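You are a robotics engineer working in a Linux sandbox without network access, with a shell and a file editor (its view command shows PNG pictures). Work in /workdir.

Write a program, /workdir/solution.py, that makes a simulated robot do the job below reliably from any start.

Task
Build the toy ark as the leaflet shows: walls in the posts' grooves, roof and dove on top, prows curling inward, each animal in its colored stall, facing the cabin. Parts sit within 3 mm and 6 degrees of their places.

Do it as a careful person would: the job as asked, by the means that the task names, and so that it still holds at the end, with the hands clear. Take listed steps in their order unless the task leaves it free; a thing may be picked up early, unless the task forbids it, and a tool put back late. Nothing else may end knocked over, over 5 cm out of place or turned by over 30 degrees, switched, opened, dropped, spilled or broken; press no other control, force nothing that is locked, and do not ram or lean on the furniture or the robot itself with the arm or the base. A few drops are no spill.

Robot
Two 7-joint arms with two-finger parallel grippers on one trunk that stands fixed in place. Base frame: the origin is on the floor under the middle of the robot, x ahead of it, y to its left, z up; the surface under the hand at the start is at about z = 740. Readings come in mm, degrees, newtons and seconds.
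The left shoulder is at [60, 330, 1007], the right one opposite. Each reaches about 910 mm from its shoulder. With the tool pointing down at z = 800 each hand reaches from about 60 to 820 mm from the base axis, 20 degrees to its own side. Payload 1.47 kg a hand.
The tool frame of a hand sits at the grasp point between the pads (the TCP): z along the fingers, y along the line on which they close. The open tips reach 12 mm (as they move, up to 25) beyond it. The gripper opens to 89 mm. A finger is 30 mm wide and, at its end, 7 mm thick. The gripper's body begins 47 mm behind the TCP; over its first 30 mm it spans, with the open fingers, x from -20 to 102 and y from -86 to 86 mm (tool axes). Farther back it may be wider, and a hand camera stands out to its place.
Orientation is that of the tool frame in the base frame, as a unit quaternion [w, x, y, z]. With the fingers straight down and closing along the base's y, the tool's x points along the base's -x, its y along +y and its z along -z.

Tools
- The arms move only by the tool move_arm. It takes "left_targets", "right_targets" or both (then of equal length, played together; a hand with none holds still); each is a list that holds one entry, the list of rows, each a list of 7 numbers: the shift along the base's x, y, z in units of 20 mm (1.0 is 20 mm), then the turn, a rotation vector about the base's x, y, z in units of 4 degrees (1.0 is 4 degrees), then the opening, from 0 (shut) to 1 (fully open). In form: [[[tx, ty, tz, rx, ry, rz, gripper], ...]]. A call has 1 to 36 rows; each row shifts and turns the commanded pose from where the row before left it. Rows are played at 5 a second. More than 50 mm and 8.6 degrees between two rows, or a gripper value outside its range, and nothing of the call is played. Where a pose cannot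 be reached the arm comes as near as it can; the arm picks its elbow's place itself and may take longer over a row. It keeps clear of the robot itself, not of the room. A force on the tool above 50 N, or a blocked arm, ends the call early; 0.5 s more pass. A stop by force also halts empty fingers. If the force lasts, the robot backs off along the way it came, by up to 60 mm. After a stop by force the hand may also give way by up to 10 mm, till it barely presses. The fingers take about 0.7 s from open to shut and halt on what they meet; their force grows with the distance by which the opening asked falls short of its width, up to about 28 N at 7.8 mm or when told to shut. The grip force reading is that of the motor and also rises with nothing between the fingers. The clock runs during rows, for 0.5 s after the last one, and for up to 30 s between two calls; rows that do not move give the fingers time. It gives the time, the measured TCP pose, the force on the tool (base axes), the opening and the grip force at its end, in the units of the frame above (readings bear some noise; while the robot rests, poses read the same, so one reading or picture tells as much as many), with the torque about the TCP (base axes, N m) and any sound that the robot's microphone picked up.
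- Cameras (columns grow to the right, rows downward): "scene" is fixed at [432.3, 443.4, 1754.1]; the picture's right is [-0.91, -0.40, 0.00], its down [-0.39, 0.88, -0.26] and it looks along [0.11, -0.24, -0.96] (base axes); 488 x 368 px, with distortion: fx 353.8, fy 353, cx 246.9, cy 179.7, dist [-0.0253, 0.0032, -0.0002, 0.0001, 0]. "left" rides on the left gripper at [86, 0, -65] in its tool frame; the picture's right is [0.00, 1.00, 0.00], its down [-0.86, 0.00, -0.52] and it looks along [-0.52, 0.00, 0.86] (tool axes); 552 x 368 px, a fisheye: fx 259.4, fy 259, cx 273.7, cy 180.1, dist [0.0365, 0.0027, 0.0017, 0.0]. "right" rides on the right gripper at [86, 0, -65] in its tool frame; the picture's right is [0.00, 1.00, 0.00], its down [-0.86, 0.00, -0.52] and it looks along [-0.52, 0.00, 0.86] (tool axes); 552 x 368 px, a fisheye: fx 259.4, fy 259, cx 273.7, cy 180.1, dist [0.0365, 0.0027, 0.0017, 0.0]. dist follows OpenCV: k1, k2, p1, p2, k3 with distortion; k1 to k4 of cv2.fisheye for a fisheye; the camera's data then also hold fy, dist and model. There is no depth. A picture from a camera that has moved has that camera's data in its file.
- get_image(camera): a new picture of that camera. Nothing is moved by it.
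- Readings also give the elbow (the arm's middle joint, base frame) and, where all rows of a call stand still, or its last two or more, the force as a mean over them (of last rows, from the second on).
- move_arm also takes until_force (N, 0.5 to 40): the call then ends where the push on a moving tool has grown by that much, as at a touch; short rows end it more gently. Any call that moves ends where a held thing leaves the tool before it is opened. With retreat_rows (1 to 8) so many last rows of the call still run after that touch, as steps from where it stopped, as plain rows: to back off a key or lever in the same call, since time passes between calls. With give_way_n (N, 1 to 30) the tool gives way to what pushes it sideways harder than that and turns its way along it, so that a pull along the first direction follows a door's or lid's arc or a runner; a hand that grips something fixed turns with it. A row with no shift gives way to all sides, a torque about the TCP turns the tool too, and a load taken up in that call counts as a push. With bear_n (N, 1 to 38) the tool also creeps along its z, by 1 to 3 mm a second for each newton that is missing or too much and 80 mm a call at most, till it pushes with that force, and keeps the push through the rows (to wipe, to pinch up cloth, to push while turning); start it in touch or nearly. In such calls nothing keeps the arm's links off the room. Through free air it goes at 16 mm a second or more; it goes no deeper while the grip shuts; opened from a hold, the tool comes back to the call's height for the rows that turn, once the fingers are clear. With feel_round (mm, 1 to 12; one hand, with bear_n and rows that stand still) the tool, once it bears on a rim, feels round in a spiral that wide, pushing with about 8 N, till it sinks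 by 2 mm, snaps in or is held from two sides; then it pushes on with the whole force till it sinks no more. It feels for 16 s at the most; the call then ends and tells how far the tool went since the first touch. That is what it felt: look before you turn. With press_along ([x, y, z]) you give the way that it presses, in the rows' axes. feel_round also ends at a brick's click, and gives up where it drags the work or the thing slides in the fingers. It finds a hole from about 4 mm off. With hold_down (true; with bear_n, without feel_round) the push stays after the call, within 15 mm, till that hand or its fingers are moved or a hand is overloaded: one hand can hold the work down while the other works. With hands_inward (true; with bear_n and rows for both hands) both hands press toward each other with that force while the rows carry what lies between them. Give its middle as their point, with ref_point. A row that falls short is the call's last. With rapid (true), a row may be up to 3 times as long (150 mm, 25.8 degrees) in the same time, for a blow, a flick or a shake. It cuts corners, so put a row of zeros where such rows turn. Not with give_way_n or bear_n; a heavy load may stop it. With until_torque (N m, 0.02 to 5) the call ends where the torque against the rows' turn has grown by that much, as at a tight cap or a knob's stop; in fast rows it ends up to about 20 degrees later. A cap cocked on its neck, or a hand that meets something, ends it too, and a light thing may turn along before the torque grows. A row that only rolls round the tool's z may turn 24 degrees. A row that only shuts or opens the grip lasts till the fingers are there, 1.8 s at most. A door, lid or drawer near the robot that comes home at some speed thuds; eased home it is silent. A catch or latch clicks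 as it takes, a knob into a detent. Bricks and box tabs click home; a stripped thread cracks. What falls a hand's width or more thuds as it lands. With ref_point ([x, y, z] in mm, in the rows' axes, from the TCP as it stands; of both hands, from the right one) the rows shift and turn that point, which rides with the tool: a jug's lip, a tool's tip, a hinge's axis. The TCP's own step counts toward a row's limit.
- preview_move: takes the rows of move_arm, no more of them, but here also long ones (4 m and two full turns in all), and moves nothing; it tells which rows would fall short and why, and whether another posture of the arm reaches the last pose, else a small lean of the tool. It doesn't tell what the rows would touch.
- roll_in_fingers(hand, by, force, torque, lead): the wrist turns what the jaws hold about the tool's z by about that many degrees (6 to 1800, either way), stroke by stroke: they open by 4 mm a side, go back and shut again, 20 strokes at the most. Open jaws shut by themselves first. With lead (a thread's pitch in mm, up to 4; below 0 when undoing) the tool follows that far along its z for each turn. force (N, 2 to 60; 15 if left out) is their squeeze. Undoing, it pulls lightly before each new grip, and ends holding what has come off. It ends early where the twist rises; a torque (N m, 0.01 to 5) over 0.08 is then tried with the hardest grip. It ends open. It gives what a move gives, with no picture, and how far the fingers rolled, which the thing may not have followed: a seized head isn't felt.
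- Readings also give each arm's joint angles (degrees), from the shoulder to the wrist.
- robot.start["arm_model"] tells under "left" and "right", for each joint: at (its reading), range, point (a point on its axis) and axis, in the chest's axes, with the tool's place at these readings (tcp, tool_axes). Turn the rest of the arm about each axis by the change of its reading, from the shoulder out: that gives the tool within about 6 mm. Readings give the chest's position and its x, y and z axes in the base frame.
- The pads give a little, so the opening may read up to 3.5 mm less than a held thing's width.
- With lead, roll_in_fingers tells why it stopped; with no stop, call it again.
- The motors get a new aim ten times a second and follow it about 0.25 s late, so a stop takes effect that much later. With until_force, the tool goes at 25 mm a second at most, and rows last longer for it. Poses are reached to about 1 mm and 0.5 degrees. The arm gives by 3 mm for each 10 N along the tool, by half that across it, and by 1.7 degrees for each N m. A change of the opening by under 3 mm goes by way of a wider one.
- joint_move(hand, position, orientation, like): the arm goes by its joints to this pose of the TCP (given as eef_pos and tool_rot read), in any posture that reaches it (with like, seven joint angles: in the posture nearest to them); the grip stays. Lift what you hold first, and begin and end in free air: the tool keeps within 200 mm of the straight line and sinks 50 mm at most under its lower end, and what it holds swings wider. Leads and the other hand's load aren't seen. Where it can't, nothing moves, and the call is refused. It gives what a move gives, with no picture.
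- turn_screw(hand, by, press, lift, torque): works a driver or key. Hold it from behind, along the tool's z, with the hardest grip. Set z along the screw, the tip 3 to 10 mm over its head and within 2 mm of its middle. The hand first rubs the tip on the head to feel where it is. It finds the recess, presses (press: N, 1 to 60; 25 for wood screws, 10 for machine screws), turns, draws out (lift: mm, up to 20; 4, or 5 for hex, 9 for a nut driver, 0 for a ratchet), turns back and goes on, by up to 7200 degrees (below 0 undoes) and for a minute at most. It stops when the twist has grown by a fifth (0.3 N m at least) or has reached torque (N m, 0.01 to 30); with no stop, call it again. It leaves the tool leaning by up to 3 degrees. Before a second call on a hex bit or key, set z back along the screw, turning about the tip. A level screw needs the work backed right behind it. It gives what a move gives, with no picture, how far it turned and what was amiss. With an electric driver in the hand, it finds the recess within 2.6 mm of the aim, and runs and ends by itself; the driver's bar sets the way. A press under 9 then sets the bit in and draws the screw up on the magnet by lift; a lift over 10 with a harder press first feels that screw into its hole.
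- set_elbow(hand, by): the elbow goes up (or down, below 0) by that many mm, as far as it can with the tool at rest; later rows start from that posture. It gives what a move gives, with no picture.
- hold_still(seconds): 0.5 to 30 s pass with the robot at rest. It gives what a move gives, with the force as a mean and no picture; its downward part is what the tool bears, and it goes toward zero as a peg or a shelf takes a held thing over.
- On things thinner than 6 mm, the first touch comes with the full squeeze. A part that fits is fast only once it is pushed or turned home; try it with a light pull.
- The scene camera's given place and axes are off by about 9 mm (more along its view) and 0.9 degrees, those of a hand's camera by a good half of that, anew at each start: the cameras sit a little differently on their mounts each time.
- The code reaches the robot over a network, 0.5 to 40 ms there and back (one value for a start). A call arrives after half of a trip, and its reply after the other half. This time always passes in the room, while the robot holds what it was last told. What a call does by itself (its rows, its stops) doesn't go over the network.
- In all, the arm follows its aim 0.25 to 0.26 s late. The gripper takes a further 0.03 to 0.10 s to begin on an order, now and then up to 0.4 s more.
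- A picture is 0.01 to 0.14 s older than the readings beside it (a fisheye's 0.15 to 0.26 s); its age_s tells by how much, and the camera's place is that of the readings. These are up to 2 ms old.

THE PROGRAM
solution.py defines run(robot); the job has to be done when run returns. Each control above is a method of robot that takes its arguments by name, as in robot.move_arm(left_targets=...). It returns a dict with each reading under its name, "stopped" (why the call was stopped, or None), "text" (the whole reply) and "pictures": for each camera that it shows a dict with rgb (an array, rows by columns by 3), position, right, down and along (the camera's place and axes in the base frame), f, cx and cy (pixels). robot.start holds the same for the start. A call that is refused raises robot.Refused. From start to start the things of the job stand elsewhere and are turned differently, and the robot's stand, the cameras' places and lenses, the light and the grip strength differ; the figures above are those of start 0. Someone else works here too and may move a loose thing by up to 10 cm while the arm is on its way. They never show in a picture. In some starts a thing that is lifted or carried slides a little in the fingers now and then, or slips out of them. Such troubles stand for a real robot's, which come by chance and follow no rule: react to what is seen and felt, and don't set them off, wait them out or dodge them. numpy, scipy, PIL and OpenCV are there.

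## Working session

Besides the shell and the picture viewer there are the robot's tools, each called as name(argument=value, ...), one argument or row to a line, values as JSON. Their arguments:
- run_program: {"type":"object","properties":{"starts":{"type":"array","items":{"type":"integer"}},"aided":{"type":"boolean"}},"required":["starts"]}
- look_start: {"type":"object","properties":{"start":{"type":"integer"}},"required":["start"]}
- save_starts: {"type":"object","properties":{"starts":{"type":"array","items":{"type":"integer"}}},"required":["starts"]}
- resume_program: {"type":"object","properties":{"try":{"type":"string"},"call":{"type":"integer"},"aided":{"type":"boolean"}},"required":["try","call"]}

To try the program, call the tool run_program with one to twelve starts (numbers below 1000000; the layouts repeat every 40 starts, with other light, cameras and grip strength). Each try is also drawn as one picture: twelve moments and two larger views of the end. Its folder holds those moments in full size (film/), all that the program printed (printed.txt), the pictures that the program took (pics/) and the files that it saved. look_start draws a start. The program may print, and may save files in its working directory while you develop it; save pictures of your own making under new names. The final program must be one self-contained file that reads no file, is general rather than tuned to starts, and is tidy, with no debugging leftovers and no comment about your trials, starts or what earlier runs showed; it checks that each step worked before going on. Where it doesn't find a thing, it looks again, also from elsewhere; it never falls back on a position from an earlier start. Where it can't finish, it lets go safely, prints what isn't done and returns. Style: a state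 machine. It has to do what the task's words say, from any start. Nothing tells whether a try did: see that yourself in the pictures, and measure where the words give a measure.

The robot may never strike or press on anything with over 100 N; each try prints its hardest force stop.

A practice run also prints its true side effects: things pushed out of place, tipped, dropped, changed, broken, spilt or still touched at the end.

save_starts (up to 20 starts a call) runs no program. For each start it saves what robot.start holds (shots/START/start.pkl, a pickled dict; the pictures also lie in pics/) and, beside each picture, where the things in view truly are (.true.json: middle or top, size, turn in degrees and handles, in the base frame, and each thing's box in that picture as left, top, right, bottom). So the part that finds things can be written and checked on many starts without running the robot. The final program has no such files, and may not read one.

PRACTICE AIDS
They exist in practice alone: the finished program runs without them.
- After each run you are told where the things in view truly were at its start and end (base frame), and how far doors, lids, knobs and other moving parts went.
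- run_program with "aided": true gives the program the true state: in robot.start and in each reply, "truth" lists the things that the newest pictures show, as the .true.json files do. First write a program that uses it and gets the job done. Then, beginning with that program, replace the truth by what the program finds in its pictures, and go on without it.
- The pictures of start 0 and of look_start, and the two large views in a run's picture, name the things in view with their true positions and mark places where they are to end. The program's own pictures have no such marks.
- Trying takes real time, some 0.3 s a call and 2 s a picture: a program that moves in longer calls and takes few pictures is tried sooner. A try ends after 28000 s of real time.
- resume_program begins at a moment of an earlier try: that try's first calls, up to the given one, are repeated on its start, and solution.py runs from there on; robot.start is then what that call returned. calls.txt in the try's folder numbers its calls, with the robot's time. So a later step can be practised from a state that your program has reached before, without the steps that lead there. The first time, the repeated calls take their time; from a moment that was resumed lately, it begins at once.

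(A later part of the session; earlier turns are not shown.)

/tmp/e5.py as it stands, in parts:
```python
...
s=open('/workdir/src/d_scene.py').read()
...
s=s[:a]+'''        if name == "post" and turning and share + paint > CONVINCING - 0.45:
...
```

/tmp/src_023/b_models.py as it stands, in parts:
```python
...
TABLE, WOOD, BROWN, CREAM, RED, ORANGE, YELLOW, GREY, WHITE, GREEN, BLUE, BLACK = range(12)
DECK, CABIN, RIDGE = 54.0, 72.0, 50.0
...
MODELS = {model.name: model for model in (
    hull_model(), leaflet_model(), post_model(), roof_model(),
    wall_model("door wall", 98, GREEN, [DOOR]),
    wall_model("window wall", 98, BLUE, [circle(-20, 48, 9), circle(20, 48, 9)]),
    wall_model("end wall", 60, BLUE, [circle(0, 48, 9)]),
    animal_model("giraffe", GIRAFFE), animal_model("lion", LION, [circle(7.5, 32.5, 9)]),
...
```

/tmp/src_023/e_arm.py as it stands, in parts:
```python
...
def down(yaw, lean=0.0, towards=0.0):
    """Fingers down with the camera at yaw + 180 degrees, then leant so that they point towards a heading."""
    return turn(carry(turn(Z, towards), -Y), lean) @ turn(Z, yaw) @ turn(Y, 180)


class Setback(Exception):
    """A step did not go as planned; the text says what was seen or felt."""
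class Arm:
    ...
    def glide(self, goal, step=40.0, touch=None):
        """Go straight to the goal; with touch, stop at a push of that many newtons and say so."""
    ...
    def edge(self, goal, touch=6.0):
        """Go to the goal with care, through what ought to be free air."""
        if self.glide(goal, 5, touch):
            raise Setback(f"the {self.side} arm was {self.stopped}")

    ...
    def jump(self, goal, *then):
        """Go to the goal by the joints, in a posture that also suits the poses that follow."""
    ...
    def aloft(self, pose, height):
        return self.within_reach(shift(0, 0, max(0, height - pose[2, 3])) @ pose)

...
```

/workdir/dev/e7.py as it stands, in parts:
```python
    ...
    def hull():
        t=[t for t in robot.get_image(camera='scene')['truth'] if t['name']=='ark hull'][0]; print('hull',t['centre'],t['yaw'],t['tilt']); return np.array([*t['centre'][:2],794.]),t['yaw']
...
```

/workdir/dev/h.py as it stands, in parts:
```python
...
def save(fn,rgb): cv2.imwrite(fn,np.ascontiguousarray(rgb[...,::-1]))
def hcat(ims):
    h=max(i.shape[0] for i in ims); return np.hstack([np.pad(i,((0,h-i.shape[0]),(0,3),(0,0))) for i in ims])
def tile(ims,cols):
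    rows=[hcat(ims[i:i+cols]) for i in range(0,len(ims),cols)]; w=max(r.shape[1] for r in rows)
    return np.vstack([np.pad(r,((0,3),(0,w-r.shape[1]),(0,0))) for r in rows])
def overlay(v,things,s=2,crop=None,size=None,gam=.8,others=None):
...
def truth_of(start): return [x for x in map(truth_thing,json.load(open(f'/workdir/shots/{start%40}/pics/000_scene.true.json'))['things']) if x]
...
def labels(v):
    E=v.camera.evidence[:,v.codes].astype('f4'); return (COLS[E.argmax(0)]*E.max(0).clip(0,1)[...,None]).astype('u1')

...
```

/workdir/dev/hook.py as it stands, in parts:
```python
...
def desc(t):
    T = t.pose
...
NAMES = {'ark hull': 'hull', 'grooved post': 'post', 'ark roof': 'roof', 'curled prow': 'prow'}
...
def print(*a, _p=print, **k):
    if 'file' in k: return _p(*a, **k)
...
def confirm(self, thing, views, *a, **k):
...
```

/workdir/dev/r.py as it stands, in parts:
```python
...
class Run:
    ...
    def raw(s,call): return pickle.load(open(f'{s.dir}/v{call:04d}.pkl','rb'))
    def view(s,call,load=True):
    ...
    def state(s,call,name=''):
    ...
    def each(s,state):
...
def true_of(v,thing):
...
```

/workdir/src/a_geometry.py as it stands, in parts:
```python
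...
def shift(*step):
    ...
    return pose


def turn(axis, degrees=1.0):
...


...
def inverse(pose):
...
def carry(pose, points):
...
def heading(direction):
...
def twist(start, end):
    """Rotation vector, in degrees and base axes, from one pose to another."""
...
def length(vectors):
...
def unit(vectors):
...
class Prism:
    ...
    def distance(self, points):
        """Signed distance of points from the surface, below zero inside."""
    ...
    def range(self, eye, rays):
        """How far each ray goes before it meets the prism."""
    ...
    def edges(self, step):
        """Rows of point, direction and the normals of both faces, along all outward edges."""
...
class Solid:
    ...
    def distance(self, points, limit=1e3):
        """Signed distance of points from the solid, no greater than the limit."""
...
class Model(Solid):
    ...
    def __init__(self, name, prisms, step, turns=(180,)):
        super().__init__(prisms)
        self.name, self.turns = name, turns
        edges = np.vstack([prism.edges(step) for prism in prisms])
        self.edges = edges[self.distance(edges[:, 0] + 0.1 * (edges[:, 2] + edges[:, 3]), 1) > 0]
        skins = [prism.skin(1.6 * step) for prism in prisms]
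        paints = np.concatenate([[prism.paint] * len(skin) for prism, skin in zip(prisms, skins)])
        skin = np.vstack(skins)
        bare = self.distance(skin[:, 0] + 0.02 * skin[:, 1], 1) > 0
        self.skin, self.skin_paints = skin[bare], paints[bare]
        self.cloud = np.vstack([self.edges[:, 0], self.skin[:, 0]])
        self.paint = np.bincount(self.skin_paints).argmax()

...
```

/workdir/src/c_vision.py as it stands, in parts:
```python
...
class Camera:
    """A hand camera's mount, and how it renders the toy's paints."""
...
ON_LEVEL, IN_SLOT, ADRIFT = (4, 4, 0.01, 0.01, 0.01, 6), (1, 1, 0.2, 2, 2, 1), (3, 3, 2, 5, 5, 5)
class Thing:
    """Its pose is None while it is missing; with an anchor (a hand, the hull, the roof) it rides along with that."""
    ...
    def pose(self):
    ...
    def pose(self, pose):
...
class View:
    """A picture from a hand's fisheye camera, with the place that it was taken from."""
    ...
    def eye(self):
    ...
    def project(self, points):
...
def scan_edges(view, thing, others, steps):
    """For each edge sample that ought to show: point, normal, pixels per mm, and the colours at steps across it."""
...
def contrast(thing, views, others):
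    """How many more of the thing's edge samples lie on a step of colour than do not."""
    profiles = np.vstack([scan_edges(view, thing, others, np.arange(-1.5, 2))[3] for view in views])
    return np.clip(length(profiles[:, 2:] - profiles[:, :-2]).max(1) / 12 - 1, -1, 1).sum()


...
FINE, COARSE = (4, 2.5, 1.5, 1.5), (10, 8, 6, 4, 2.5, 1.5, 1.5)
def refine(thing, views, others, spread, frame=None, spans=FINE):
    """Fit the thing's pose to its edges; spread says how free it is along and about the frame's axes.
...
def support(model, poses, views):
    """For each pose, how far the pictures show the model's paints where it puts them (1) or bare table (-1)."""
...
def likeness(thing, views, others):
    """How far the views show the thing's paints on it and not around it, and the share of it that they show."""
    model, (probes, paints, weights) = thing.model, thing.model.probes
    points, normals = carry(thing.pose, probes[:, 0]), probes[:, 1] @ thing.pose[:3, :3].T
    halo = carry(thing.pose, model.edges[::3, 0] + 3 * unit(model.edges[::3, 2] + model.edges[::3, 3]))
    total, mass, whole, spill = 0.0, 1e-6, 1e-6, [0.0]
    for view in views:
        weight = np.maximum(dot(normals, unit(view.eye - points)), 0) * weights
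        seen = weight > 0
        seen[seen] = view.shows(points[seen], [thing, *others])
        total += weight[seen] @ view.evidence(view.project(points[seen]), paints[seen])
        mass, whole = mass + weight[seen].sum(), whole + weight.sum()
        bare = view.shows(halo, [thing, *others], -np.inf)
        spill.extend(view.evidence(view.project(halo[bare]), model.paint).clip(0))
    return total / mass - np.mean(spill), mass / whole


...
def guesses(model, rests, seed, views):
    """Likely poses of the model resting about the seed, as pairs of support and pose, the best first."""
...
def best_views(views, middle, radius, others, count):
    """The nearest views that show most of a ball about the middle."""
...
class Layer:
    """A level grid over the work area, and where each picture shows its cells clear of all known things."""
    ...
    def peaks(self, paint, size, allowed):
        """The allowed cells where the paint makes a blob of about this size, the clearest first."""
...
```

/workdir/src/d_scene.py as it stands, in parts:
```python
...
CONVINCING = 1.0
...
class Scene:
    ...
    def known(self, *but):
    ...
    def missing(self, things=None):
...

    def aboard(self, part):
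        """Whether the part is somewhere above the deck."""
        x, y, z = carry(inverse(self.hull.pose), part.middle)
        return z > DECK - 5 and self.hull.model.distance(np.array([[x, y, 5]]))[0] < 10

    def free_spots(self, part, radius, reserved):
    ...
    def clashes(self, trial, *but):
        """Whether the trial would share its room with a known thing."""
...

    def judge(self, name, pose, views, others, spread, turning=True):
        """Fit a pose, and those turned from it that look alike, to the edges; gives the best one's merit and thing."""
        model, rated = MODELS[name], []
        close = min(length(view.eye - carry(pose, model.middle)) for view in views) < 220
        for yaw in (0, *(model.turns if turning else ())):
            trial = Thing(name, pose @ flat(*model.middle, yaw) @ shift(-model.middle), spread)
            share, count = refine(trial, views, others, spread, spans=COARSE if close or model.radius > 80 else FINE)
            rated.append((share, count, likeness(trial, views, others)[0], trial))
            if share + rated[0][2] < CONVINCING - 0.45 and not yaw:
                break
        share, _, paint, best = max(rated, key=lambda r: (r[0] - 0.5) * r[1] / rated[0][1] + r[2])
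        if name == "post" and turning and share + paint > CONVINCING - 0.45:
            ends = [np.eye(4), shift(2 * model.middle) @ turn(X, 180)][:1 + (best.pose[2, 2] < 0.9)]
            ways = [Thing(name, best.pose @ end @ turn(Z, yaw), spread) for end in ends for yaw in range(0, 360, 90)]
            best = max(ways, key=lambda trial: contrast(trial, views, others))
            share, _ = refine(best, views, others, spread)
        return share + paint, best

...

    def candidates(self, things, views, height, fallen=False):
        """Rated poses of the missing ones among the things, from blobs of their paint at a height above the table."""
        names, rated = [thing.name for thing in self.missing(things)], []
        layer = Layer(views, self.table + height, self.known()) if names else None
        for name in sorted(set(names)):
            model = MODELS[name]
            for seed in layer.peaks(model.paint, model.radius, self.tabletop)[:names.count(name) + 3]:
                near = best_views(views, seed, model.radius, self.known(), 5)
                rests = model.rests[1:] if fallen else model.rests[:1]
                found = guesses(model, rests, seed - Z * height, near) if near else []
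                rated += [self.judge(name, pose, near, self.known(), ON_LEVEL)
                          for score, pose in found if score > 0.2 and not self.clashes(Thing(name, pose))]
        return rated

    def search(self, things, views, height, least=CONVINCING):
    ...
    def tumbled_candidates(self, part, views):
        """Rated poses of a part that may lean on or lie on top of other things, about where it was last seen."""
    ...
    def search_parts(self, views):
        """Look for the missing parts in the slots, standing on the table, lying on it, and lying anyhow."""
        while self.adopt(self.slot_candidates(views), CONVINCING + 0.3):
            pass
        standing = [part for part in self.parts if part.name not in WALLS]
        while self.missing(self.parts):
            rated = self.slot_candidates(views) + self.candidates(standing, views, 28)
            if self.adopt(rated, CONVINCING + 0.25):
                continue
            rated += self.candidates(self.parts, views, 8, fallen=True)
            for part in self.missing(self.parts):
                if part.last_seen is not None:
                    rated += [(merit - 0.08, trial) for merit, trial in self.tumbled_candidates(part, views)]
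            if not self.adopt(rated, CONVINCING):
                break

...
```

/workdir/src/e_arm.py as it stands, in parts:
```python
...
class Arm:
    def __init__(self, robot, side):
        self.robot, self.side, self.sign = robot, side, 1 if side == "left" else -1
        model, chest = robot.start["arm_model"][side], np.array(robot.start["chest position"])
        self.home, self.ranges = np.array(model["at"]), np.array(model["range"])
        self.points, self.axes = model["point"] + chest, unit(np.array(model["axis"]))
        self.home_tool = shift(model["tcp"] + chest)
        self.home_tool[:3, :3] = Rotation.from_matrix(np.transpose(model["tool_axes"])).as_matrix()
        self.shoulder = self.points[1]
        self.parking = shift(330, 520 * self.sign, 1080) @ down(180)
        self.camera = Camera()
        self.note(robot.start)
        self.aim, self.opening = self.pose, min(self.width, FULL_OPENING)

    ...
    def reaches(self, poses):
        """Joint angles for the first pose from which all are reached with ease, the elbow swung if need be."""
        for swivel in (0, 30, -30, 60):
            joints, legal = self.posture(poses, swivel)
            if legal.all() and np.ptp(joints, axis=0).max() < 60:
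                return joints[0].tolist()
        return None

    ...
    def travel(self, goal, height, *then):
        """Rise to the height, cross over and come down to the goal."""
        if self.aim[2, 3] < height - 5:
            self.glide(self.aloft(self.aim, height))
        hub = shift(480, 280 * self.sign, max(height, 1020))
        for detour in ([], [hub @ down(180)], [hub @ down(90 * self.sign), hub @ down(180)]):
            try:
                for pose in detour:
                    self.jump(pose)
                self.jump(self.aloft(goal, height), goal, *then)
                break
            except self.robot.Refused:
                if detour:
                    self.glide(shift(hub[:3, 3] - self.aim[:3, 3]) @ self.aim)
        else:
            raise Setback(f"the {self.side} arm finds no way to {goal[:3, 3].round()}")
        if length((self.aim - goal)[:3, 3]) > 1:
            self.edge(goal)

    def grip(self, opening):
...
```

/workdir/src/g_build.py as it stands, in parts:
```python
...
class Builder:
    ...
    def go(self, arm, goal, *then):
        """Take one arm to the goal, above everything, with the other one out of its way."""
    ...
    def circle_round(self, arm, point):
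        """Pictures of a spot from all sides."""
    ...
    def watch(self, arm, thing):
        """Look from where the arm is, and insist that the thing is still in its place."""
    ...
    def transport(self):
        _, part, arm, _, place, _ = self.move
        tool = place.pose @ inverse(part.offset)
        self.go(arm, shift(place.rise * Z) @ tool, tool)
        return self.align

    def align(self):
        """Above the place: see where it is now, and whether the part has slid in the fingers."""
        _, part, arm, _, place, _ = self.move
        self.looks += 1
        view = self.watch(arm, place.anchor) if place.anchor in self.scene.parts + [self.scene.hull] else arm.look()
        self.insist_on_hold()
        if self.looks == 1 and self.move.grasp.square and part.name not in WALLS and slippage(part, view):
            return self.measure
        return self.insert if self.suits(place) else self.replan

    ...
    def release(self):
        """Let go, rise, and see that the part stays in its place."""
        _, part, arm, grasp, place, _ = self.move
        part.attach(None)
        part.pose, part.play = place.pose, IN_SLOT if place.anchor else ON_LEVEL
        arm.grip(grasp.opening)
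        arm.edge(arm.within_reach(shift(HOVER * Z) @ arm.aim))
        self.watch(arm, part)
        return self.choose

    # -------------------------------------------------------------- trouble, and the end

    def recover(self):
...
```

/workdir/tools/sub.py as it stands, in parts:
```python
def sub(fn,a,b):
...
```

```bash
cd /workdir; cut -c1-260 runs/025_start2/log.txt | grep -v -E "^(left|right|chest|clock)" | head -60
```

```text
[3 8] OK [  9. -11.  -2. 120.  -0.  71.   7.] [56.9, 335.0, 1303.8] 8.0
[3 8] plain like
[4 10] OK [ 16.  55.   3.  40.  33.  77. 101.] [316.8, 254.5, 1130.5] 10.5
[5 13] OK [  8. -11.  -2. 120.  -0.  71.   7.] [54.6, 332.7, 1304.4] 13.2
[5 13] no like
[6 16] OK [ 15.  54.   3.  40.  33.  77. 101.] [318.4, 255.3, 1131.6] 15.7
[7 18] OK [  8. -11.  -1. 120.  -0.  71.   7.] [55.1, 329.9, 1304.7] 18.3
[7 18] drawn in 10 [17. 49.  0. 49. 36. 74. 98.]
[8 21] OK [15. 49.  4. 50. 33. 73. 98.] [306.3, 261.4, 1157.8] 20.8
[8 21]   then goal
[9 22] OK [ 15.  54.   4.  42.  33.  76. 100.] [317.4, 256.0, 1138.7] 21.7
[10 22]   glide [722.   -2.6 992.9] None
[11 25] OK [  7. -11.  -0. 120.   0.  71.   7.] [57.3, 331.3, 1304.3] 24.9
[11 25] drawn in 25 [17. 44.  0. 58. 37. 71. 96.]
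[12 27] OK [16. 44.  1. 58. 36. 71. 96.] [292.9, 264.9, 1182.7] 27.4
[12 27]   then goal
[13 28] OK [ 16.  54.   2.  41.  34.  77. 100.] [316.8, 256.4, 1138.0] 28.5
[14 29]   glide [722.1  -2.6 993. ] None
[15 32] OK [ 10. -11.  -3. 120.  -1.  71.   8.] [60.0, 331.4, 1304.0] 31.7
[15 32] drawn in 50 [16. 37.  0. 69. 38. 68. 93.]
[16 34] OK [16. 37.  2. 70. 37. 68. 93.] [270.0, 273.2, 1208.2] 34.1
[16 34]   then goal
[17 35] OK [ 16.  54.   2.  41.  34.  76. 100.] [316.2, 253.0, 1137.8] 35.4
[18 36]   glide [722.1  -2.9 993. ] None
[19 39] OK [  9. -11.  -2. 120.  -0.  71.   7.] [56.0, 334.6, 1305.9] 38.7
[19 39] drawn in 100 [16. 25.  0. 86. 39. 64. 88.]
[20 41] OK [14. 26.  2. 86. 38. 64. 89.] [229.5, 286.1, 1248.2] 41.0
[20 41]   then goal
[21 43] OK [ 16.  55.   3.  40.  33.  77. 100.] [316.2, 255.4, 1132.0] 42.6
[22 43]   glide [722.4  -2.8 992.7] None
[23 46] OK [  8. -10.  -2. 119.  -0.  71.   7.] [56.6, 330.2, 1306.5] 46.1
[23 46] hub with goal turn [-11.439894696388581, -7.214388636012119, 0.0, 120.86784584251784, 35.90483313007166, 78.01324723251203, 66.05578501440687]
[24 48] OK [ -8.  -7.  -4. 121.  36.  78.  66.] [75.9, 334.2, 1303.9] 48.0
[24 48]  then goal
[25 50] OK [ 16.  54.   2.  41.  34.  76. 100.] [316.2, 251.6, 1138.3] 50.4
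[26 50] TEXT preview_move every row is in reach
[26 50] every row is in reach
[27 51] clock: 51.1
```

```bash
cd /workdir; cat > /tmp/b1.py <<'EOF'
exec(open('/workdir/dev/r.py').read())
ims=[]
for run,calls in (('024_start6',(171,190,147,165)),('024_start39',(158,177,133,152)),('023_start1',None),('024_start0',(370,364,228,246))):
    R=Run(run)
    if calls is None: calls=[v.call for v in list(R.each('approach'))+list(R.each('release')) if R.view(v.call) and R.b.move.thing.name=='post'][2:6]
    for c in calls:
        v=R.view(c); t=R.b.move.thing; o=R.S.known(t)
        sc=[]
        for y in range(0,360,90):
            tr=Thing('post',t.pose@turn(Z,y)); refine(tr,[v],o,t.play); sc.append(contrast(tr,[v],o))
        tt=true_of(v,t); print(run,c,v.state,np.round(sc,1),tt and round(heading(tt.pose[:3,0])-heading(t.pose[:3,0])))
        ims.append(overlay(v,[],crop=t,size=280,gam=.6))
save('/tmp/o.png',tile(ims,4))
EOF
python /tmp/b1.py
```

```text
024_start6 171 approach [43.1 31.2 83.6 93.7] -91
024_start6 190 release [43.9 33.3 87.8 98.4] -90
024_start6 147 approach [143.9 132.6  73.9  84.7] 1
024_start6 165 release [140.2 129.2  73.1  83.8] 0
024_start39 158 approach [138.7  71.   83.5 150.3] -89
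024_start39 177 release [130.6  72.5  82.3 139.8] -90
024_start39 133 approach [147.3  88.   77.6 136.8] 2
024_start39 152 release [141.6  82.7  72.5 131.5] 1
023_start1 267 approach [95.6 86.1 37.9 47.7] -1
023_start1 292 approach [96.2 49.8 40.7 86.2] 0
023_start1 235 release [141.4 130.7  73.8  84.4] -1
023_start1 261 release [98.8 53.4 42.1 88.2] 0
024_start0 370 approach [135.9 146.2  86.2  75.8] 90
024_start0 364 release [41.2 50.8 38.7 28.9] -270
024_start0 228 approach [139.3  78.4  86.  146.7] -108
024_start0 246 release [31.  18.9 31.8 43.2] -90
```

View /tmp/o.png

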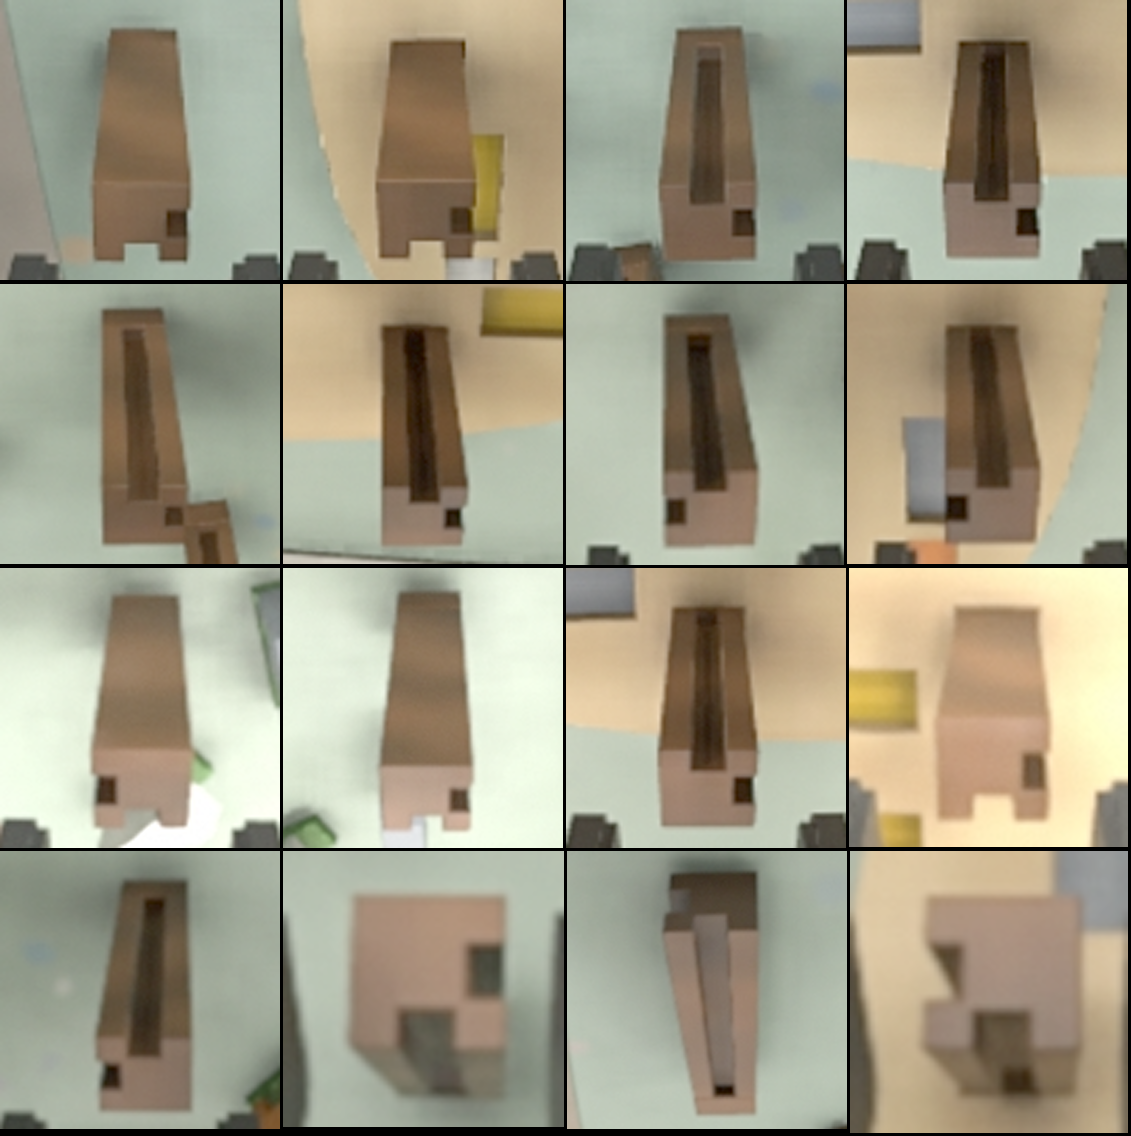

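```bash
cd /workdir; cat > /tmp/b2.py <<'EOF'
exec(open('/workdir/dev/r.py').read())
M=[]
for run in sorted(glob.glob('/workdir/runs/02[34]_*')):
    R=Run(run.split('/')[-1])
    for c in R.calls:
        if R.raw(c)['state'] not in ('approach','release'): continue
        v=R.view(c); t=R.b.move.thing
        if t.name!='post' or t.pose is None: continue
        o=R.S.known(t); tt=true_of(v,t)
        if not tt: continue
        refine(t,[v],o,t.play,spans=COARSE)
        ends=[np.eye(4),shift(2*t.model.middle)@turn(X,180)][:1+(t.pose[2,2]<.9)]
        W=[Thing('post',t.pose@e@turn(Z,y)) for e in ends for y in range(0,360,90)]
        sc=np.array([contrast(w,[v],o) for w in W]); s=np.sort(sc)
        if t.pose[2,2]>.9:
            k=int(round((heading(tt.pose[:3,0])-heading(t.pose[:3,0]))/90))%4; m=sc[k]-np.delete(sc,k).max(); M.append(m)
            if m<6: print(run[-11:],c,v.state,sc.round(1),k)
        else: print('lying',run[-11:],c,v.state,sc.round(0),sc.argmax(),round(s[-1]-s[-2],1))
print(len(M),np.sort(M)[:10])
EOF
python /tmp/b2.py
```

```text
/023_start0 175 approach [ 96.  106.1  54.9  44.9] 0
lying /024_start0 228 approach [139.  78.  86. 147. 110.  78.  78. 110.] 3 7.7
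lying /024_start0 252 approach [118.  77.  77. 118.  90.  58.  58.  90.] 0 0.0
lying /024_start0 277 approach [70. 83. 43. 30. 17. 36. 77. 58.] 1 5.8
lying /024_start0 294 release [89. 89. 46. 46. 34. 34. 68. 69.] 0 0.0
lying /024_start0 300 approach [61. 61. 25. 25. 17. 17. 54. 54.] 0 0.0
/024_start0 318 release [79.  78.4 36.2 36.7] 1
lying /024_start0 324 approach [106. 103.  67.  70.  65.  65.  88.  88.] 0 3.0
lying /024_start0 341 release [122. 126.  78.  74.  62.  62.  93.  93.] 1 3.6
lying /024_start0 347 approach [136. 143.  82.  76.  79.  79. 109. 109.] 1 6.2
lying /024_start0 406 approach [90. 44. 35. 81. 75. 38. 38. 75.] 0 8.7
lying /024_start0 423 release [87. 46. 37. 79. 83. 47. 47. 83.] 0 4.1
lying /024_start0 429 approach [65. 29. 29. 65. 56. 24. 24. 56.] 0 0.0
/024_start0 448 release [77.3 37.5 37.5 77.3] 0
lying 024_start31 175 approach [50. 32. 49. 67. 75. 55. 32. 52.] 4 8.7
lying 024_start31 187 approach [ 65.  38.  72.  99. 115.  81.  39.  73.] 4 16.0
lying 024_start31 214 approach [-2. -0.  1.  0.  1.  1.  1.  1.] 2 0.1
lying 024_start31 225 approach [8. 8. 5. 5. 3. 3. 3. 3.] 0 0.3
lying 024_start31 294 approach [128.  84.  84. 128.  96.  60.  60.  96.] 0 0.0
lying 024_start31 320 approach [126.  83.  83. 126.  94.  59.  59.  94.] 0 0.0
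024_start31 337 release [117.9  74.6  73.1 116.3] 0
156 [-10.09  -0.53   0.     1.55   8.38   8.5    8.58   8.77   8.9    8.92]
```

```bash
cd /workdir; cat > /tmp/b1.py <<'EOF'
exec(open('/workdir/dev/r.py').read())
ims=[]
for run,calls in (('023_start0',(175,)),('024_start0',(318,448)),('024_start31',(337,))):
    R=Run(run)
    for c in calls:
        v=R.view(c); t=R.b.move.thing; o=R.S.known(t); refine(t,[v],o,t.play,spans=COARSE)
        ims+=[overlay(v,[],crop=t,size=240,gam=.6),overlay(v,[t],crop=t,size=240,gam=.6)]
save('/tmp/o.png',tile(ims,4))
EOF
python /tmp/b1.py; grep -A14 "^\[175 " runs/023_start0/log.txt | grep -v glide | sed -E 's/ +/ /g' | cut -c1-170; grep -B2 "^\[175 " runs/023_start0/log.txt | sed -E 's/ +/ /g' | cut -c1-170
```

```text
[175 292] confirm approach post True 1.69 [ 0.26 -0.39 -0. -0. 0. 91.02] TRUE [ 0.2 -0.4 0.3] yaw -91 tilt 0
[175 292] ===== left post [525.8 426.4 739.7] yaw -21.4 up [ 0. -0. 1.] cost 1.2 lean 0 0 -> [660. 217. 780.] tool [-0. 1. 73.]
[181 303] confirm approach post True 1.62 [ 0.71 -0.36 -0. -0. -0. -89.05] TRUE [-0.3 0.2 0.3] yaw -2 tilt 0
[181 303] ===== left post [526.3 425.8 739.7] yaw -110.5 up [ 0. -0. 1.] cost 1.2 lean 0 0 -> [660. 217. 780.] tool [-0. 1. 73.]
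[187 313] confirm approach post True 1.69 [-0.51 -0.86 -0. -0. 0. -0.46] TRUE [ 0.3 -0.6 0.3] yaw -1 tilt 0
[191 321] picked w 20.0 dev [ 0.82 0. 0.02 0. -0.13 -0. ]
[196 329] confirm align hull True 1.74 [ 0.01 0.37 -0. -0. 0. -0.32] TRUE [0.3 0.2 0.3] yaw -0 tilt 0
[196 329] slippage 0.0 TRUE [-0.2 0. -0. ] yaw 1 tilt 0
[201 338] rub 1.0 [-0.15 -0.34 -8.09 -0.21 -0.23 -0.14] [-0.3 1. -0.4]
[202 339] seated at [-0.09 -0.34 0.01 -0.21 -0.12 -0.14] F [0.7 0.9 0.9]
[206 344] confirm release post True 1.79 [ 0.37 0.1 -0.05 0.2 -0.04 -0.04] TRUE [-0.6 -0.1 0.3] yaw -0 tilt 0
[206 344] ===== left post [446.4 457.3 739.7] yaw 29.3 up [ 0. -0. 1.] cost 1.2 lean 0 0 -> [661. 107. 780.] tool [-0. 1. 73.]
[212 353] confirm approach post True 1.72 [-0.3 0.2 -0. 0. -0. -0.84] TRUE [ 1. -0.4 0.3] yaw -0 tilt 0
[216 361] picked w 19.9 dev [-0.58 0. -1.08 -0. 0.1 -0. ]
[169 283] confirm release post True 1.93 [ 0.85 -0.53 -0.03 -0.22 0.18 -0.16] TRUE [0.2 0.2 0.3] yaw -0 tilt 0
[169 283] ===== left post [526.3 426.5 739.7] yaw -112.5 up [-0. -0. 1.] cost 1.2 lean 0 0 -> [660. 217. 780.] tool [-0. 1. 73.]
[175 292] confirm approach post True 1.69 [ 0.26 -0.39 -0. -0. 0. 91.02] TRUE [ 0.2 -0.4 0.3] yaw -91 tilt 0
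[175 292] ===== left post [525.8 426.4 739.7] yaw -21.4 up [ 0. -0. 1.] cost 1.2 lean 0 0 -> [660. 217. 780.] tool [-0. 1. 73.]
```

View /tmp/o.png

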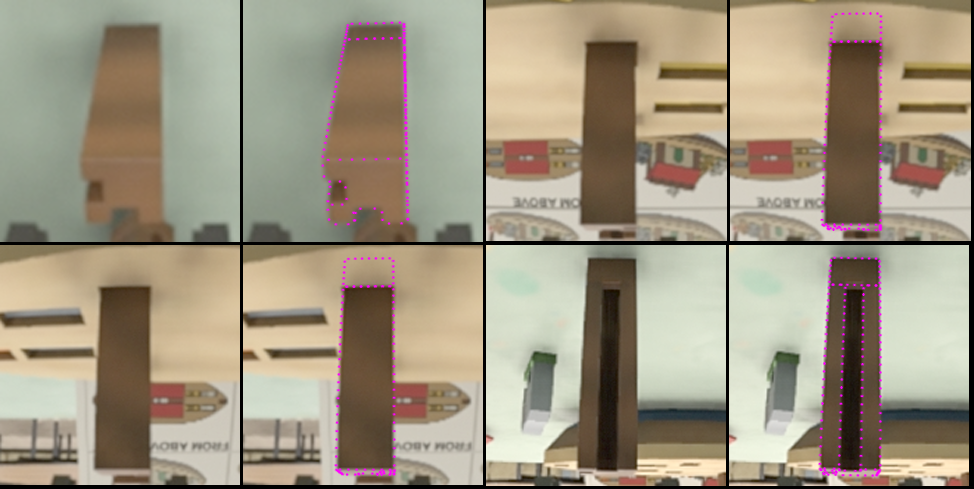

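```bash
cd /workdir; cat > /tmp/c1.py <<'EOF'
exec(open('/workdir/dev/r.py').read())
R=Run('024_start1'); T=[t for t in truth_of(1) if t.name=='sheep']; print([desc(t) for t in T])
V=[R.view(c,False) for c in R.calls if c<=78]; R.state(78); ims=[]
t=min(T,key=lambda t:length(t.middle-[461,172,760])); o=R.S.known()
near=best_views(V,t.middle,t.model.radius,o,5)
for v in near: ims.append(overlay(v,[],crop=t,size=200,gam=1.5))
v=R.view(394); ims.append(overlay(v,[],crop=t,size=200,gam=1.5))
R.state(78)
for v in near+[R.view(394,False)]:
    w=View.__new__(View); w.__dict__=dict(v.__dict__); w.rgb=labels(v); ims.append(overlay(w,[],crop=t,size=200,gam=1))
    tr=Thing('sheep',t.pose.copy()); print(v.call,v.arm.side,refine(tr,[v],o,ON_LEVEL),likeness(tr,[v],o))
tr=Thing('sheep',t.pose.copy()); print(refine(tr,near,o,ON_LEVEL),likeness(tr,near,o))
im=tile(ims,6); save('/tmp/o.png',np.vstack([im,np.pad(hcat([R.view(394,False).rgb,near[0].rgb]),((0,0),(0,im.shape[1]-1110),(0,0)))]))
EOF
python /tmp/c1.py
```

```text
['sheep [462.36 171.73 740.  ] yaw 23.0 up [0. 0. 1.]', 'sheep [ 494.  -180.3  740. ] yaw -90.0 up [0. 0. 1.]']
13 left (np.float64(0.535483870967742), 155) (np.float64(0.2976934264614846), np.float64(0.7841944266111011))
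68 left (np.float64(0.6546762589928058), 139) (np.float64(0.3192299595200035), np.float64(0.6835046868571623))
16 left (np.float64(0.6554054054054054), 148) (np.float64(0.25958320654919853), np.float64(0.8793164876717284))
19 left (np.float64(0.7628205128205128), 156) (np.float64(0.6197159478991154), np.float64(0.7665297227385245))
42 right (np.float64(0.8909090909090909), 165) (np.float64(0.5320083134140406), np.float64(0.941605301822372))
394 left (np.float64(0.5952380952380952), 84) (np.float64(0.06517112271883015), np.float64(0.5141824936170116))
(np.float64(0.6428571428571429), 756) (np.float64(0.44788433887642903), np.float64(0.8063071867118428))
```

View /tmp/o.png

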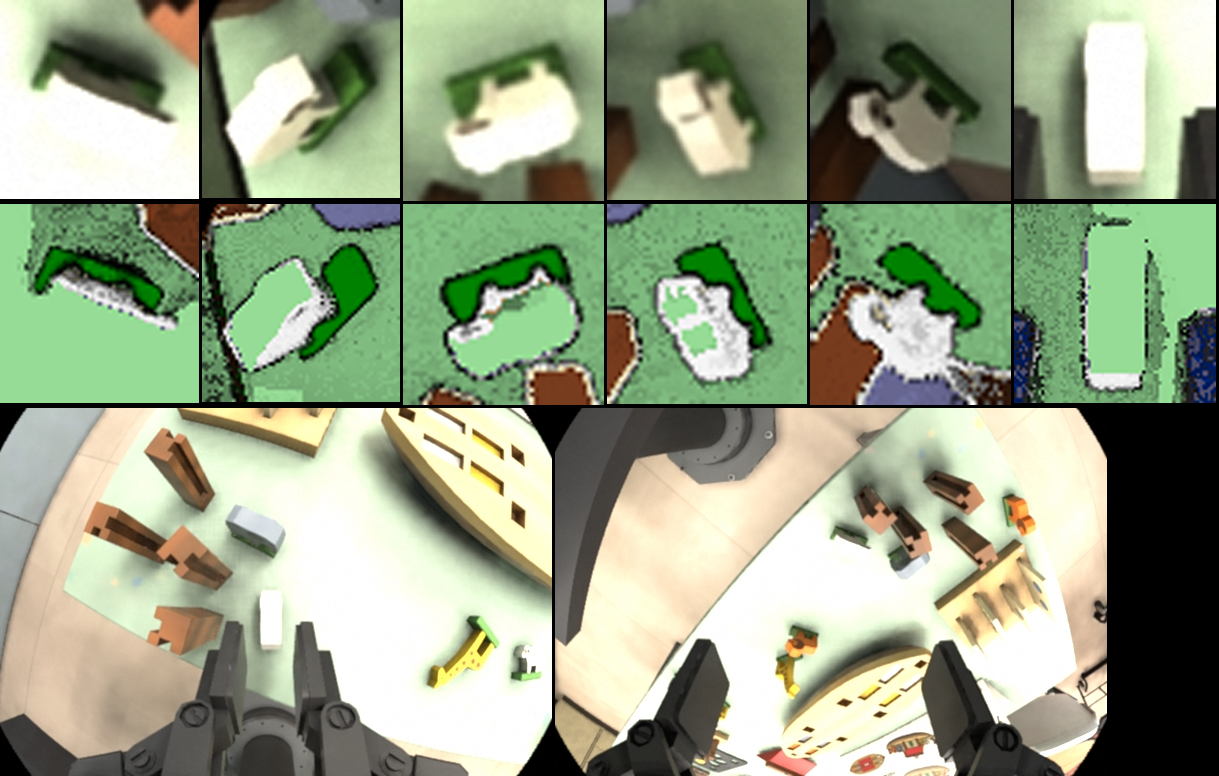

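```bash
cd /workdir; cp -r src /tmp/src_024; cat tools/sub.py; cat > /tmp/e1.py <<'EOF'
exec(open('/workdir/tools/sub.py').read())
# travel
sub('e','''        hub = shift(480, 280 * self.sign, max(height, 1020))
        for detour in ([], [hub @ down(180)], [hub @ down(90 * self.sign), hub @ down(180)]):
            try:
                for pose in detour:
                    self.jump(pose)
                self.jump(self.aloft(goal, height), goal, *then)
                break
            except self.robot.Refused:
                if detour:
                    self.glide(shift(hub[:3, 3] - self.aim[:3, 3]) @ self.aim)
        else:
            raise Setback(f"the {self.side} arm finds no way to {goal[:3, 3].round()}")
        if length((self.aim - goal)[:3, 3]) > 1:
            self.edge(goal)
''','''        hub, above = shift(480, 280 * self.sign, max(height, 1020)), self.aloft(goal, height)
        nearer = shift(90 * unit((hub - above)[:3, 3])) @ above
        for *detour, end in ([above], [nearer], [hub @ down(180), above],
                             [hub @ down(90 * self.sign), hub @ down(180), nearer]):
            try:
                for pose in detour:
                    self.jump(pose)
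                self.jump(end, goal, *then)
                break
            except self.robot.Refused:
                if detour:
                    self.glide(shift((hub - self.aim)[:3, 3]) @ self.aim)
        else:
            self.barred.append(goal)
            raise Setback(f"the {self.side} arm finds no way to {goal[:3, 3].round()}")
        if end is nearer:
            self.glide(above)
        if length((self.aim - goal)[:3, 3]) > 1:
            self.edge(goal)
''')
sub('e','''        self.camera = Camera()
''','''        self.camera, self.barred = Camera(), []
''')
sub('e','''        for swivel in (0, 30, -30, 60):
''','''        if any(length((poses[0] - pose)[:3, 3]) < 15 and length(twist(poses[0], pose)) < 8 for pose in self.barred):
            return None
        for swivel in (0, 30, -30, 60):
''')
# contrast
sub('c','''    """How many more of the thing's edge samples lie on a step of colour than do not."""
    profiles = np.vstack([scan_edges(view, thing, others, np.arange(-1.5, 2))[3] for view in views])
    return np.clip(length(profiles[:, 2:] - profiles[:, :-2]).max(1) / 12 - 1, -1, 1).sum()
''','''    """How many more of the thing's edge samples lie on a step of colour than do not; those that coincide count once."""
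    total = 0.0
    for view in views:
        points, _, _, profiles = scan_edges(view, thing, others, np.arange(-1.5, 2))
        pixels = view.project(points)
        crowds = (length(pixels[:, None] - pixels) < 2.5).sum(1)
        total += np.clip(length(profiles[:, 2:] - profiles[:, :-2]).max(1) / 12 - 1, -1, 1) @ (1 / crowds)
    return total
''')
sub('c','''        total += weight[seen] @ view.evidence(view.project(points[seen]), paints[seen])
''','''        pixels = view.project(points[seen])
        evidence = view.evidence(pixels, paints[seen])
        burnt_out = (1 - np.abs(evidence)) * view.evidence(pixels, TABLE).clip(0)
        total += weight[seen] @ (evidence + burnt_out / 2)
''')
EOF
python /tmp/e1.py; python /tmp/b2.py | grep -v lying; cat /tmp/t8.py
```

```text
def sub(fn,a,b):
    fn='/workdir/src/'+[f for f in __import__('os').listdir('/workdir/src') if f.startswith(fn)][0] if len(fn)==1 else fn
    s=open(fn).read(); assert s.count(a)==1,(fn,a,s.count(a)); open(fn,'w').write(s.replace(a,b))
/024_start0 271 release [120.1  68.1  63.2 115.2] 0
/024_start0 318 release [67.7 66.9 27.9 28. ] 1
/024_start0 448 release [65.2 27.5 27.4 66.1] 0
024_start31 337 release [115.9  72.1  71.6 115.4] 0
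156 [-0.92 -0.84  0.52  4.89  6.89  7.02  8.01  8.08  8.17  8.2 ]
exec(open('/workdir/dev/h.py').read())
for st in map(int,sys.argv[1:]):
    cams={'left':Cam(),'right':Cam()}; V=sum([loadviews(r,cams) for r in RUNS[st]],[]); t=time.process_time(); learn(V); S=Scene()
    far=[v for v in V if v.tag=='survey'] or V
    S.search([S.hull],far,DECK,least=.6)
    if S.hull.pose is None: print(st,'no hull'); continue
    calibrate(S.hull,far,[],(10,7,4)); sh=calibrate(S.hull,V,[],(10,8,6,4,2.5,1.5,1.5)); S.table=S.hull.pose[2,3]
    S.search_fixtures(V); S.search_parts(V); msg=[]
    for T in truth_of(st):
        c=[x for x in S.known() if x.name==T.name]
        if not c: continue
        x=min(c,key=lambda x:length(x.middle-T.middle)); e=length((x.middle-T.middle)[:2]); a=(heading(x.pose[:3,0])-heading(T.pose[:3,0])+180)%360-180
        if T.name in WALLS+('roof',): a=(a+90)%180-90
        if e>1.3 or abs(a)>2: msg.append(f'{T.name} {e:.1f} {a:.0f}')
    print(st,'%.2f'%sh,round(time.process_time()-t),'missing',[x.name for x in S.missing()],msg,' '.join(f'{x.name[:3]}{x.merit:.2f}' for x in S.known() if x.merit<1.25),flush=True)
import resource; print('MB',resource.getrusage(0).ru_maxrss//1000)
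```

```bash
cd /workdir; cat > /tmp/e2.py <<'EOF'
exec(open('/workdir/tools/sub.py').read())
sub('d','''        if name == "post" and turning and share + paint > CONVINCING - 0.45:
            ends = [np.eye(4), shift(2 * model.middle) @ turn(X, 180)][:1 + (best.pose[2, 2] < 0.9)]
            ways = [Thing(name, best.pose @ end @ turn(Z, yaw), spread) for end in ends for yaw in range(0, 360, 90)]
            best = max(ways, key=lambda trial: contrast(trial, views, others))
''','''        if name == "post" and share + paint > CONVINCING - 0.45:
            ends = [np.eye(4), shift(2 * model.middle) @ turn(X, 180)][:1 + (best.pose[2, 2] < 0.9)]
            ways = [Thing(name, best.pose @ end @ turn(Z, yaw), spread) for end in ends for yaw in range(0, 360, 90)]
            best = max(ways, key=lambda trial: contrast(trial, views, others) + 2.5 * (trial is ways[0]))
''')
sub('d','''    def candidates(self, things, views, height, fallen=False):
        """Rated poses of the missing ones among the things, from blobs of their paint at a height above the table."""
        names, rated = [thing.name for thing in self.missing(things)], []
        layer = Layer(views, self.table + height, self.known()) if names else None
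        for name in sorted(set(names)):
            model = MODELS[name]
            for seed in layer.peaks(model.paint, model.radius, self.tabletop)[:names.count(name) + 3]:
                near = best_views(views, seed, model.radius, self.known(), 5)
                rests = model.rests[1:] if fallen else model.rests[:1]
                found = guesses(model, rests, seed - Z * height, near) if near else []
                rated += [self.judge(name, pose, near, self.known(), ON_LEVEL)
                          for score, pose in found if score > 0.2 and not self.clashes(Thing(name, pose))]
        return rated
''','''    def candidates(self, things, views, height, fallen=False, floor=0.0):
        """Rated poses of the missing ones among the things, from blobs of their paint at a height above a floor."""
        names, rated = [thing.name for thing in things if thing.offset is None], []
        layer = Layer(views, self.table + floor + height, self.known(floor and self.hull)) if names else None
        for name in sorted(set(names)):
            model, count = MODELS[name], names.count(name) + 3
            allowed = self.over_deck(layer.points).reshape(Layer.SHAPE) if floor else self.tabletop
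            seeds = list(layer.peaks(model.paint, model.radius, allowed)[:count])
            if name == "sheep" and not fallen:
                seeds += list(Layer(views, self.table + 6, self.known()).peaks(GREEN, 20, allowed)[:count])
            for seed in seeds:
                near = best_views(views, seed, model.radius, self.known(), 5)
                rests = model.rests[1:] if fallen else model.rests[:1]
                found = guesses(model, rests, np.r_[seed[:2], self.table + floor], near) if near else []
                rated += [self.judge(name, pose, near, self.known(), ON_LEVEL)
                          for score, pose in found if score > 0.2 and not self.clashes(Thing(name, pose))]
        return rated
''')
sub('d','''    def aboard(self, part):
        """Whether the part is somewhere above the deck."""
        x, y, z = carry(inverse(self.hull.pose), part.middle)
        return z > DECK - 5 and self.hull.model.distance(np.array([[x, y, 5]]))[0] < 10
''','''    def over_deck(self, points):
        points = carry(inverse(self.hull.pose), points)
        return (points[:, 2] > DECK - 5) & (self.hull.model.distance(points * (X + Y) + 5 * Z, 12) < 10)

    def aboard(self, part):
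        return self.over_deck([part.middle])[0]
''')
sub('d','''    def judge(self, name,''','''    def gap(self, trial):
        """How far the trial stays clear of the table and of all known things; below zero it cuts into one."""
        points = carry(trial.pose, trial.model.cloud)
        return min(points[:, 2].min() - self.table,
                   *(other.model.distance(carry(inverse(other.pose), points), 5).min() for other in self.known()))

    def judge(self, name,''')
sub('d','''            for part in self.missing(self.parts):
                if part.last_seen is not None:
                    rated += [(merit - 0.08, trial) for merit, trial in self.tumbled_candidates(part, views)]
''','''            strays = [part for part in self.missing(self.parts) if part.last_seen is not None]
            rated += self.candidates(strays, views, 8, fallen=True, floor=DECK)
            rated += [(merit - 0.08, trial) for part in strays for merit, trial in self.tumbled_candidates(part, views)
                      if abs(self.gap(trial)) < 3.5]
''')
sub('g','''        self.go(arm, shift(place.rise * Z) @ tool, tool)
        return self.align
''','''        self.looks += 1
        self.go(arm, shift(place.rise * Z) @ tool, tool)
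        return self.align
''')
sub('g','''        _, part, arm, _, place, _ = self.move
        self.looks += 1
        view =''','''        _, part, arm, _, place, _ = self.move
        view =''')
sub('g','''        self.watch(arm, part)
        return self.choose
''','''        self.watch(arm, part)
        if part.name == "post" and place.anchor and arm.aim[2, 2] > -0.85:
            self.scene.confirm(part, self.circle_round(arm, part.middle))
        return self.choose
''')
EOF
python /tmp/e2.py; cat > /tmp/d1.py <<'EOF'
exec(open('/workdir/dev/r.py').read())
import re
for spec in sys.argv[1:]:
    run,call=spec.split(':'); call=int(call); R=Run(run)
    st=sorted((int(f[1:5]),f[6:-4]) for f in os.listdir(R.dir) if re.match(r's\d{4}_',f)); c0,name=[x for x in st if x[0]<call and x[1] in('search','survey')][-1]
    V=[R.view(c,False) for c in R.calls if c0<c<=call]
    if name=='survey':
        R.state(call)
        for p in R.S.parts: p.offset=None
    else: R.state(c0,name)
    miss=R.S.missing(); t=time.process_time(); R.S.search_parts(V)
    print(spec,len(V),'cpu',round(time.process_time()-t),'missing',[x.name for x in R.S.missing()])
    for x in miss:
        if x.pose is not None and (name!='survey' or x.merit<1.3 or x.name=='sheep'):
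            c=[t for v in V for t in v.truth or [] if NAMES.get(t['name'],t['name'].replace('wooden ',''))==x.name]; t=c and min(c,key=lambda t:length(t['centre']-x.middle))
            print('   ',desc(x),'%.2f'%x.merit,x.play==ADRIFT,t and ((t['centre']-x.middle).round(1),t['tilt']))
EOF
python /tmp/d1.py 024_start1:78 024_start1:409 024_start6:275 024_start6:311 024_start6:339 024_start31:131 024_start31:208 024_start31:252 024_start31:370 024_start8:407 024_start8:481 024_start24:257 024_start36:478 024_start5:160
```

```text
024_start1:78 20 cpu 33 missing []
    window wall [674.38 321.98 746.1 ] yaw -0.2 up [-0.    0.01  1.  ] 1.26 False (array([ 0.7, -0.2,  0.4]), 0)
    lion [569.75 348.15 740.11] yaw -17.6 up [ 0. -0.  1.] 1.18 False []
    sheep [ 494.21 -179.8   740.11] yaw -89.5 up [-0. -0.  1.] 1.49 False (array([-0.2, -0.5, -0.1]), 0)
    sheep [461.67 172.21 740.11] yaw 19.6 up [ 0. -0.  1.] 1.18 False (array([ 0.7, -0.4, -0.1]), 0)
024_start1:409 4 cpu 12 missing ['sheep']
024_start6:275 4 cpu 10 missing ['window wall']
024_start6:311 4 cpu 12 missing []
    door wall [668.24 257.64 796.8 ] yaw -173.4 up [-0.11  0.99  0.  ] 1.33 False (array([-0.2,  0.1,  0.2]), 90)
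024_start6:339 4 cpu 12 missing []
    door wall [733.76 161.72 842.75] yaw -22.6 up [-0.03 -1.   -0.  ] 1.45 False (array([-68.8, 166.8, -45.7]), 90)
024_start31:131 4 cpu 26 missing []
    post [753.58 108.98 803.61] yaw -103.5 up [-0.17 -0.99  0.  ] 1.53 False (array([ -2.2, -13.6,   0.4]), 90)
024_start31:208 4 cpu 31 missing []
    post [760.52 111.14 803.61] yaw -101.6 up [-0.16 -0.99  0.  ] 1.54 False (array([ -2.5, -13.7,   0.4]), 90)
024_start31:252 4 cpu 23 missing []
    post [760.5  110.69 803.61] yaw -103.5 up [-0.16 -0.99  0.  ] 1.48 False (array([ -2.5, -13.3,   0.4]), 90)
024_start31:370 4 cpu 24 missing []
    post [743.8   -1.04 803.61] yaw -9.1 up [0.16 0.99 0.  ] 1.51 False (array([ 2.4, 13.6,  0.4]), 90)
024_start8:407 4 cpu 11 missing ['end wall']
024_start8:481 4 cpu 10 missing []
    end wall [844.72 -27.99 739.2 ] yaw -3.5 up [0. 0. 1.] 1.23 True (array([ 0.2, -0.1,  1.3]), 180)
024_start24:257 4 cpu 9 missing ['elephant']
024_start36:478 4 cpu 13 missing []
    giraffe [681.08 -59.1  802.07] yaw 125.5 up [ 0.81  0.58 -0.01] 1.47 False (array([-0.1,  0.1,  0.5]), 91)
024_start5:160 4 cpu 15 missing []
    giraffe [641.36  74.46 802.21] yaw 163.2 up [-0.29 -0.96 -0.01] 1.31 False (array([ 0.2, -0.5,  0.3]), 91)
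```

```bash
cd /workdir; cat > /tmp/e3.py <<'EOF'
exec(open('/workdir/tools/sub.py').read())
sub('a','''        self.edges = edges[self.distance(edges[:, 0] + 0.1 * (edges[:, 2] + edges[:, 3]), 1) > 0]
''','''        outside = [self.distance(edges[:, 0] + 0.02 * (a * edges[:, 2] + b * edges[:, 3]), 1) > 0
                   for a, b in ((5, 5), (1, -1), (-1, 1))]
        self.edges = edges[np.all(outside, 0)]
''')
EOF
python -c "
exec(open('/workdir/dev/h.py').read()); print({k:len(m.edges) for k,m in MODELS.items()})"; python /tmp/e3.py; python -c "
exec(open('/workdir/dev/h.py').read()); print({k:len(m.edges) for k,m in MODELS.items()})"
cat > /tmp/c2.py <<'EOF'
exec(open('/workdir/dev/r.py').read())
R=Run('024_start1'); V=[R.view(c,False) for c in R.calls if 397<c<=409]; R.state(397,'search') if os.path.exists(R.dir+'/s0397_search.pkl') else print([f for f in os.listdir(R.dir) if 's039' in f])
S=R.S; t=min([t for t in truth_of(1) if t.name=='sheep'],key=lambda t:length(t.middle-[461,172,760])); o=S.known()
print([x.name for x in S.missing()])
print(Layer(V,S.table+28,o).peaks(WHITE,t.model.radius,S.tabletop)[:4],Layer(V,S.table+6,o).peaks(GREEN,20,S.tabletop)[:4])
for m,x in S.candidates(S.parts,V,28): print(m,desc(x))
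ims=[overlay(v,[],crop=t,size=200,gam=1.5) for v in V]
for v in V:
    tr=Thing('sheep',t.pose.copy()); print(v.call,v.arm.side,refine(tr,[v],o,ON_LEVEL),likeness(tr,[v],o))
print(S.judge('sheep',t.pose,V,o,ON_LEVEL)[0],support(t.model,t.pose[None],V))
save('/tmp/o.png',tile(ims,4))
EOF
python /tmp/c2.py;  python /tmp/d1.py 024_start31:131  024_start31:370
```

```text
{'hull': 442, 'leaflet': 364, 'post': 324, 'roof': 438, 'door wall': 246, 'window wall': 220, 'end wall': 160, 'giraffe': 318, 'lion': 302, 'elephant': 270, 'sheep': 240, 'dove': 146, 'prow': 170, 'rack': 504, 'full rack': 544, 'holder': 240}
{'hull': 442, 'leaflet': 364, 'post': 280, 'roof': 422, 'door wall': 246, 'window wall': 220, 'end wall': 160, 'giraffe': 318, 'lion': 302, 'elephant': 270, 'sheep': 240, 'dove': 146, 'prow': 170, 'rack': 504, 'full rack': 544, 'holder': 240}
['sheep']
[[ 405.   -120.    768.11]
 [ 505.    360.    768.11]
 [ 550.    360.    768.11]
 [ 610.    360.    768.11]] [[ 505.   -100.    746.11]]
0.3201613740102705 sheep [ 395.19 -132.4   740.11] yaw 90.5 up [ 0. -0.  1.]
400 left (np.float64(0.5827338129496403), 139) (np.float64(0.5813907290308157), np.float64(0.7366672629490134))
403 left (np.float64(0.6714285714285714), 140) (np.float64(0.3811422161816062), np.float64(0.6013866963657754))
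406 left (np.float64(0.7051282051282052), 156) (np.float64(0.6638164421616211), np.float64(0.7459210828019739))
409 left (np.float64(0.46621621621621623), 148) (np.float64(0.5754040862409704), np.float64(0.681942497187302))
1.0962514943971566 [0.01]
024_start31:131 4 cpu 25 missing []
    post [753.61 108.73 803.61] yaw -102.6 up [-0.17 -0.99  0.  ] 1.50 False (array([ -2.2, -13.4,   0.4]), 90)
024_start31:370 4 cpu 27 missing []
    post [743.82  -1.12 803.61] yaw -9.1 up [0.16 0.99 0.  ] 1.49 False (array([ 2.4, 13.7,  0.4]), 90)
```

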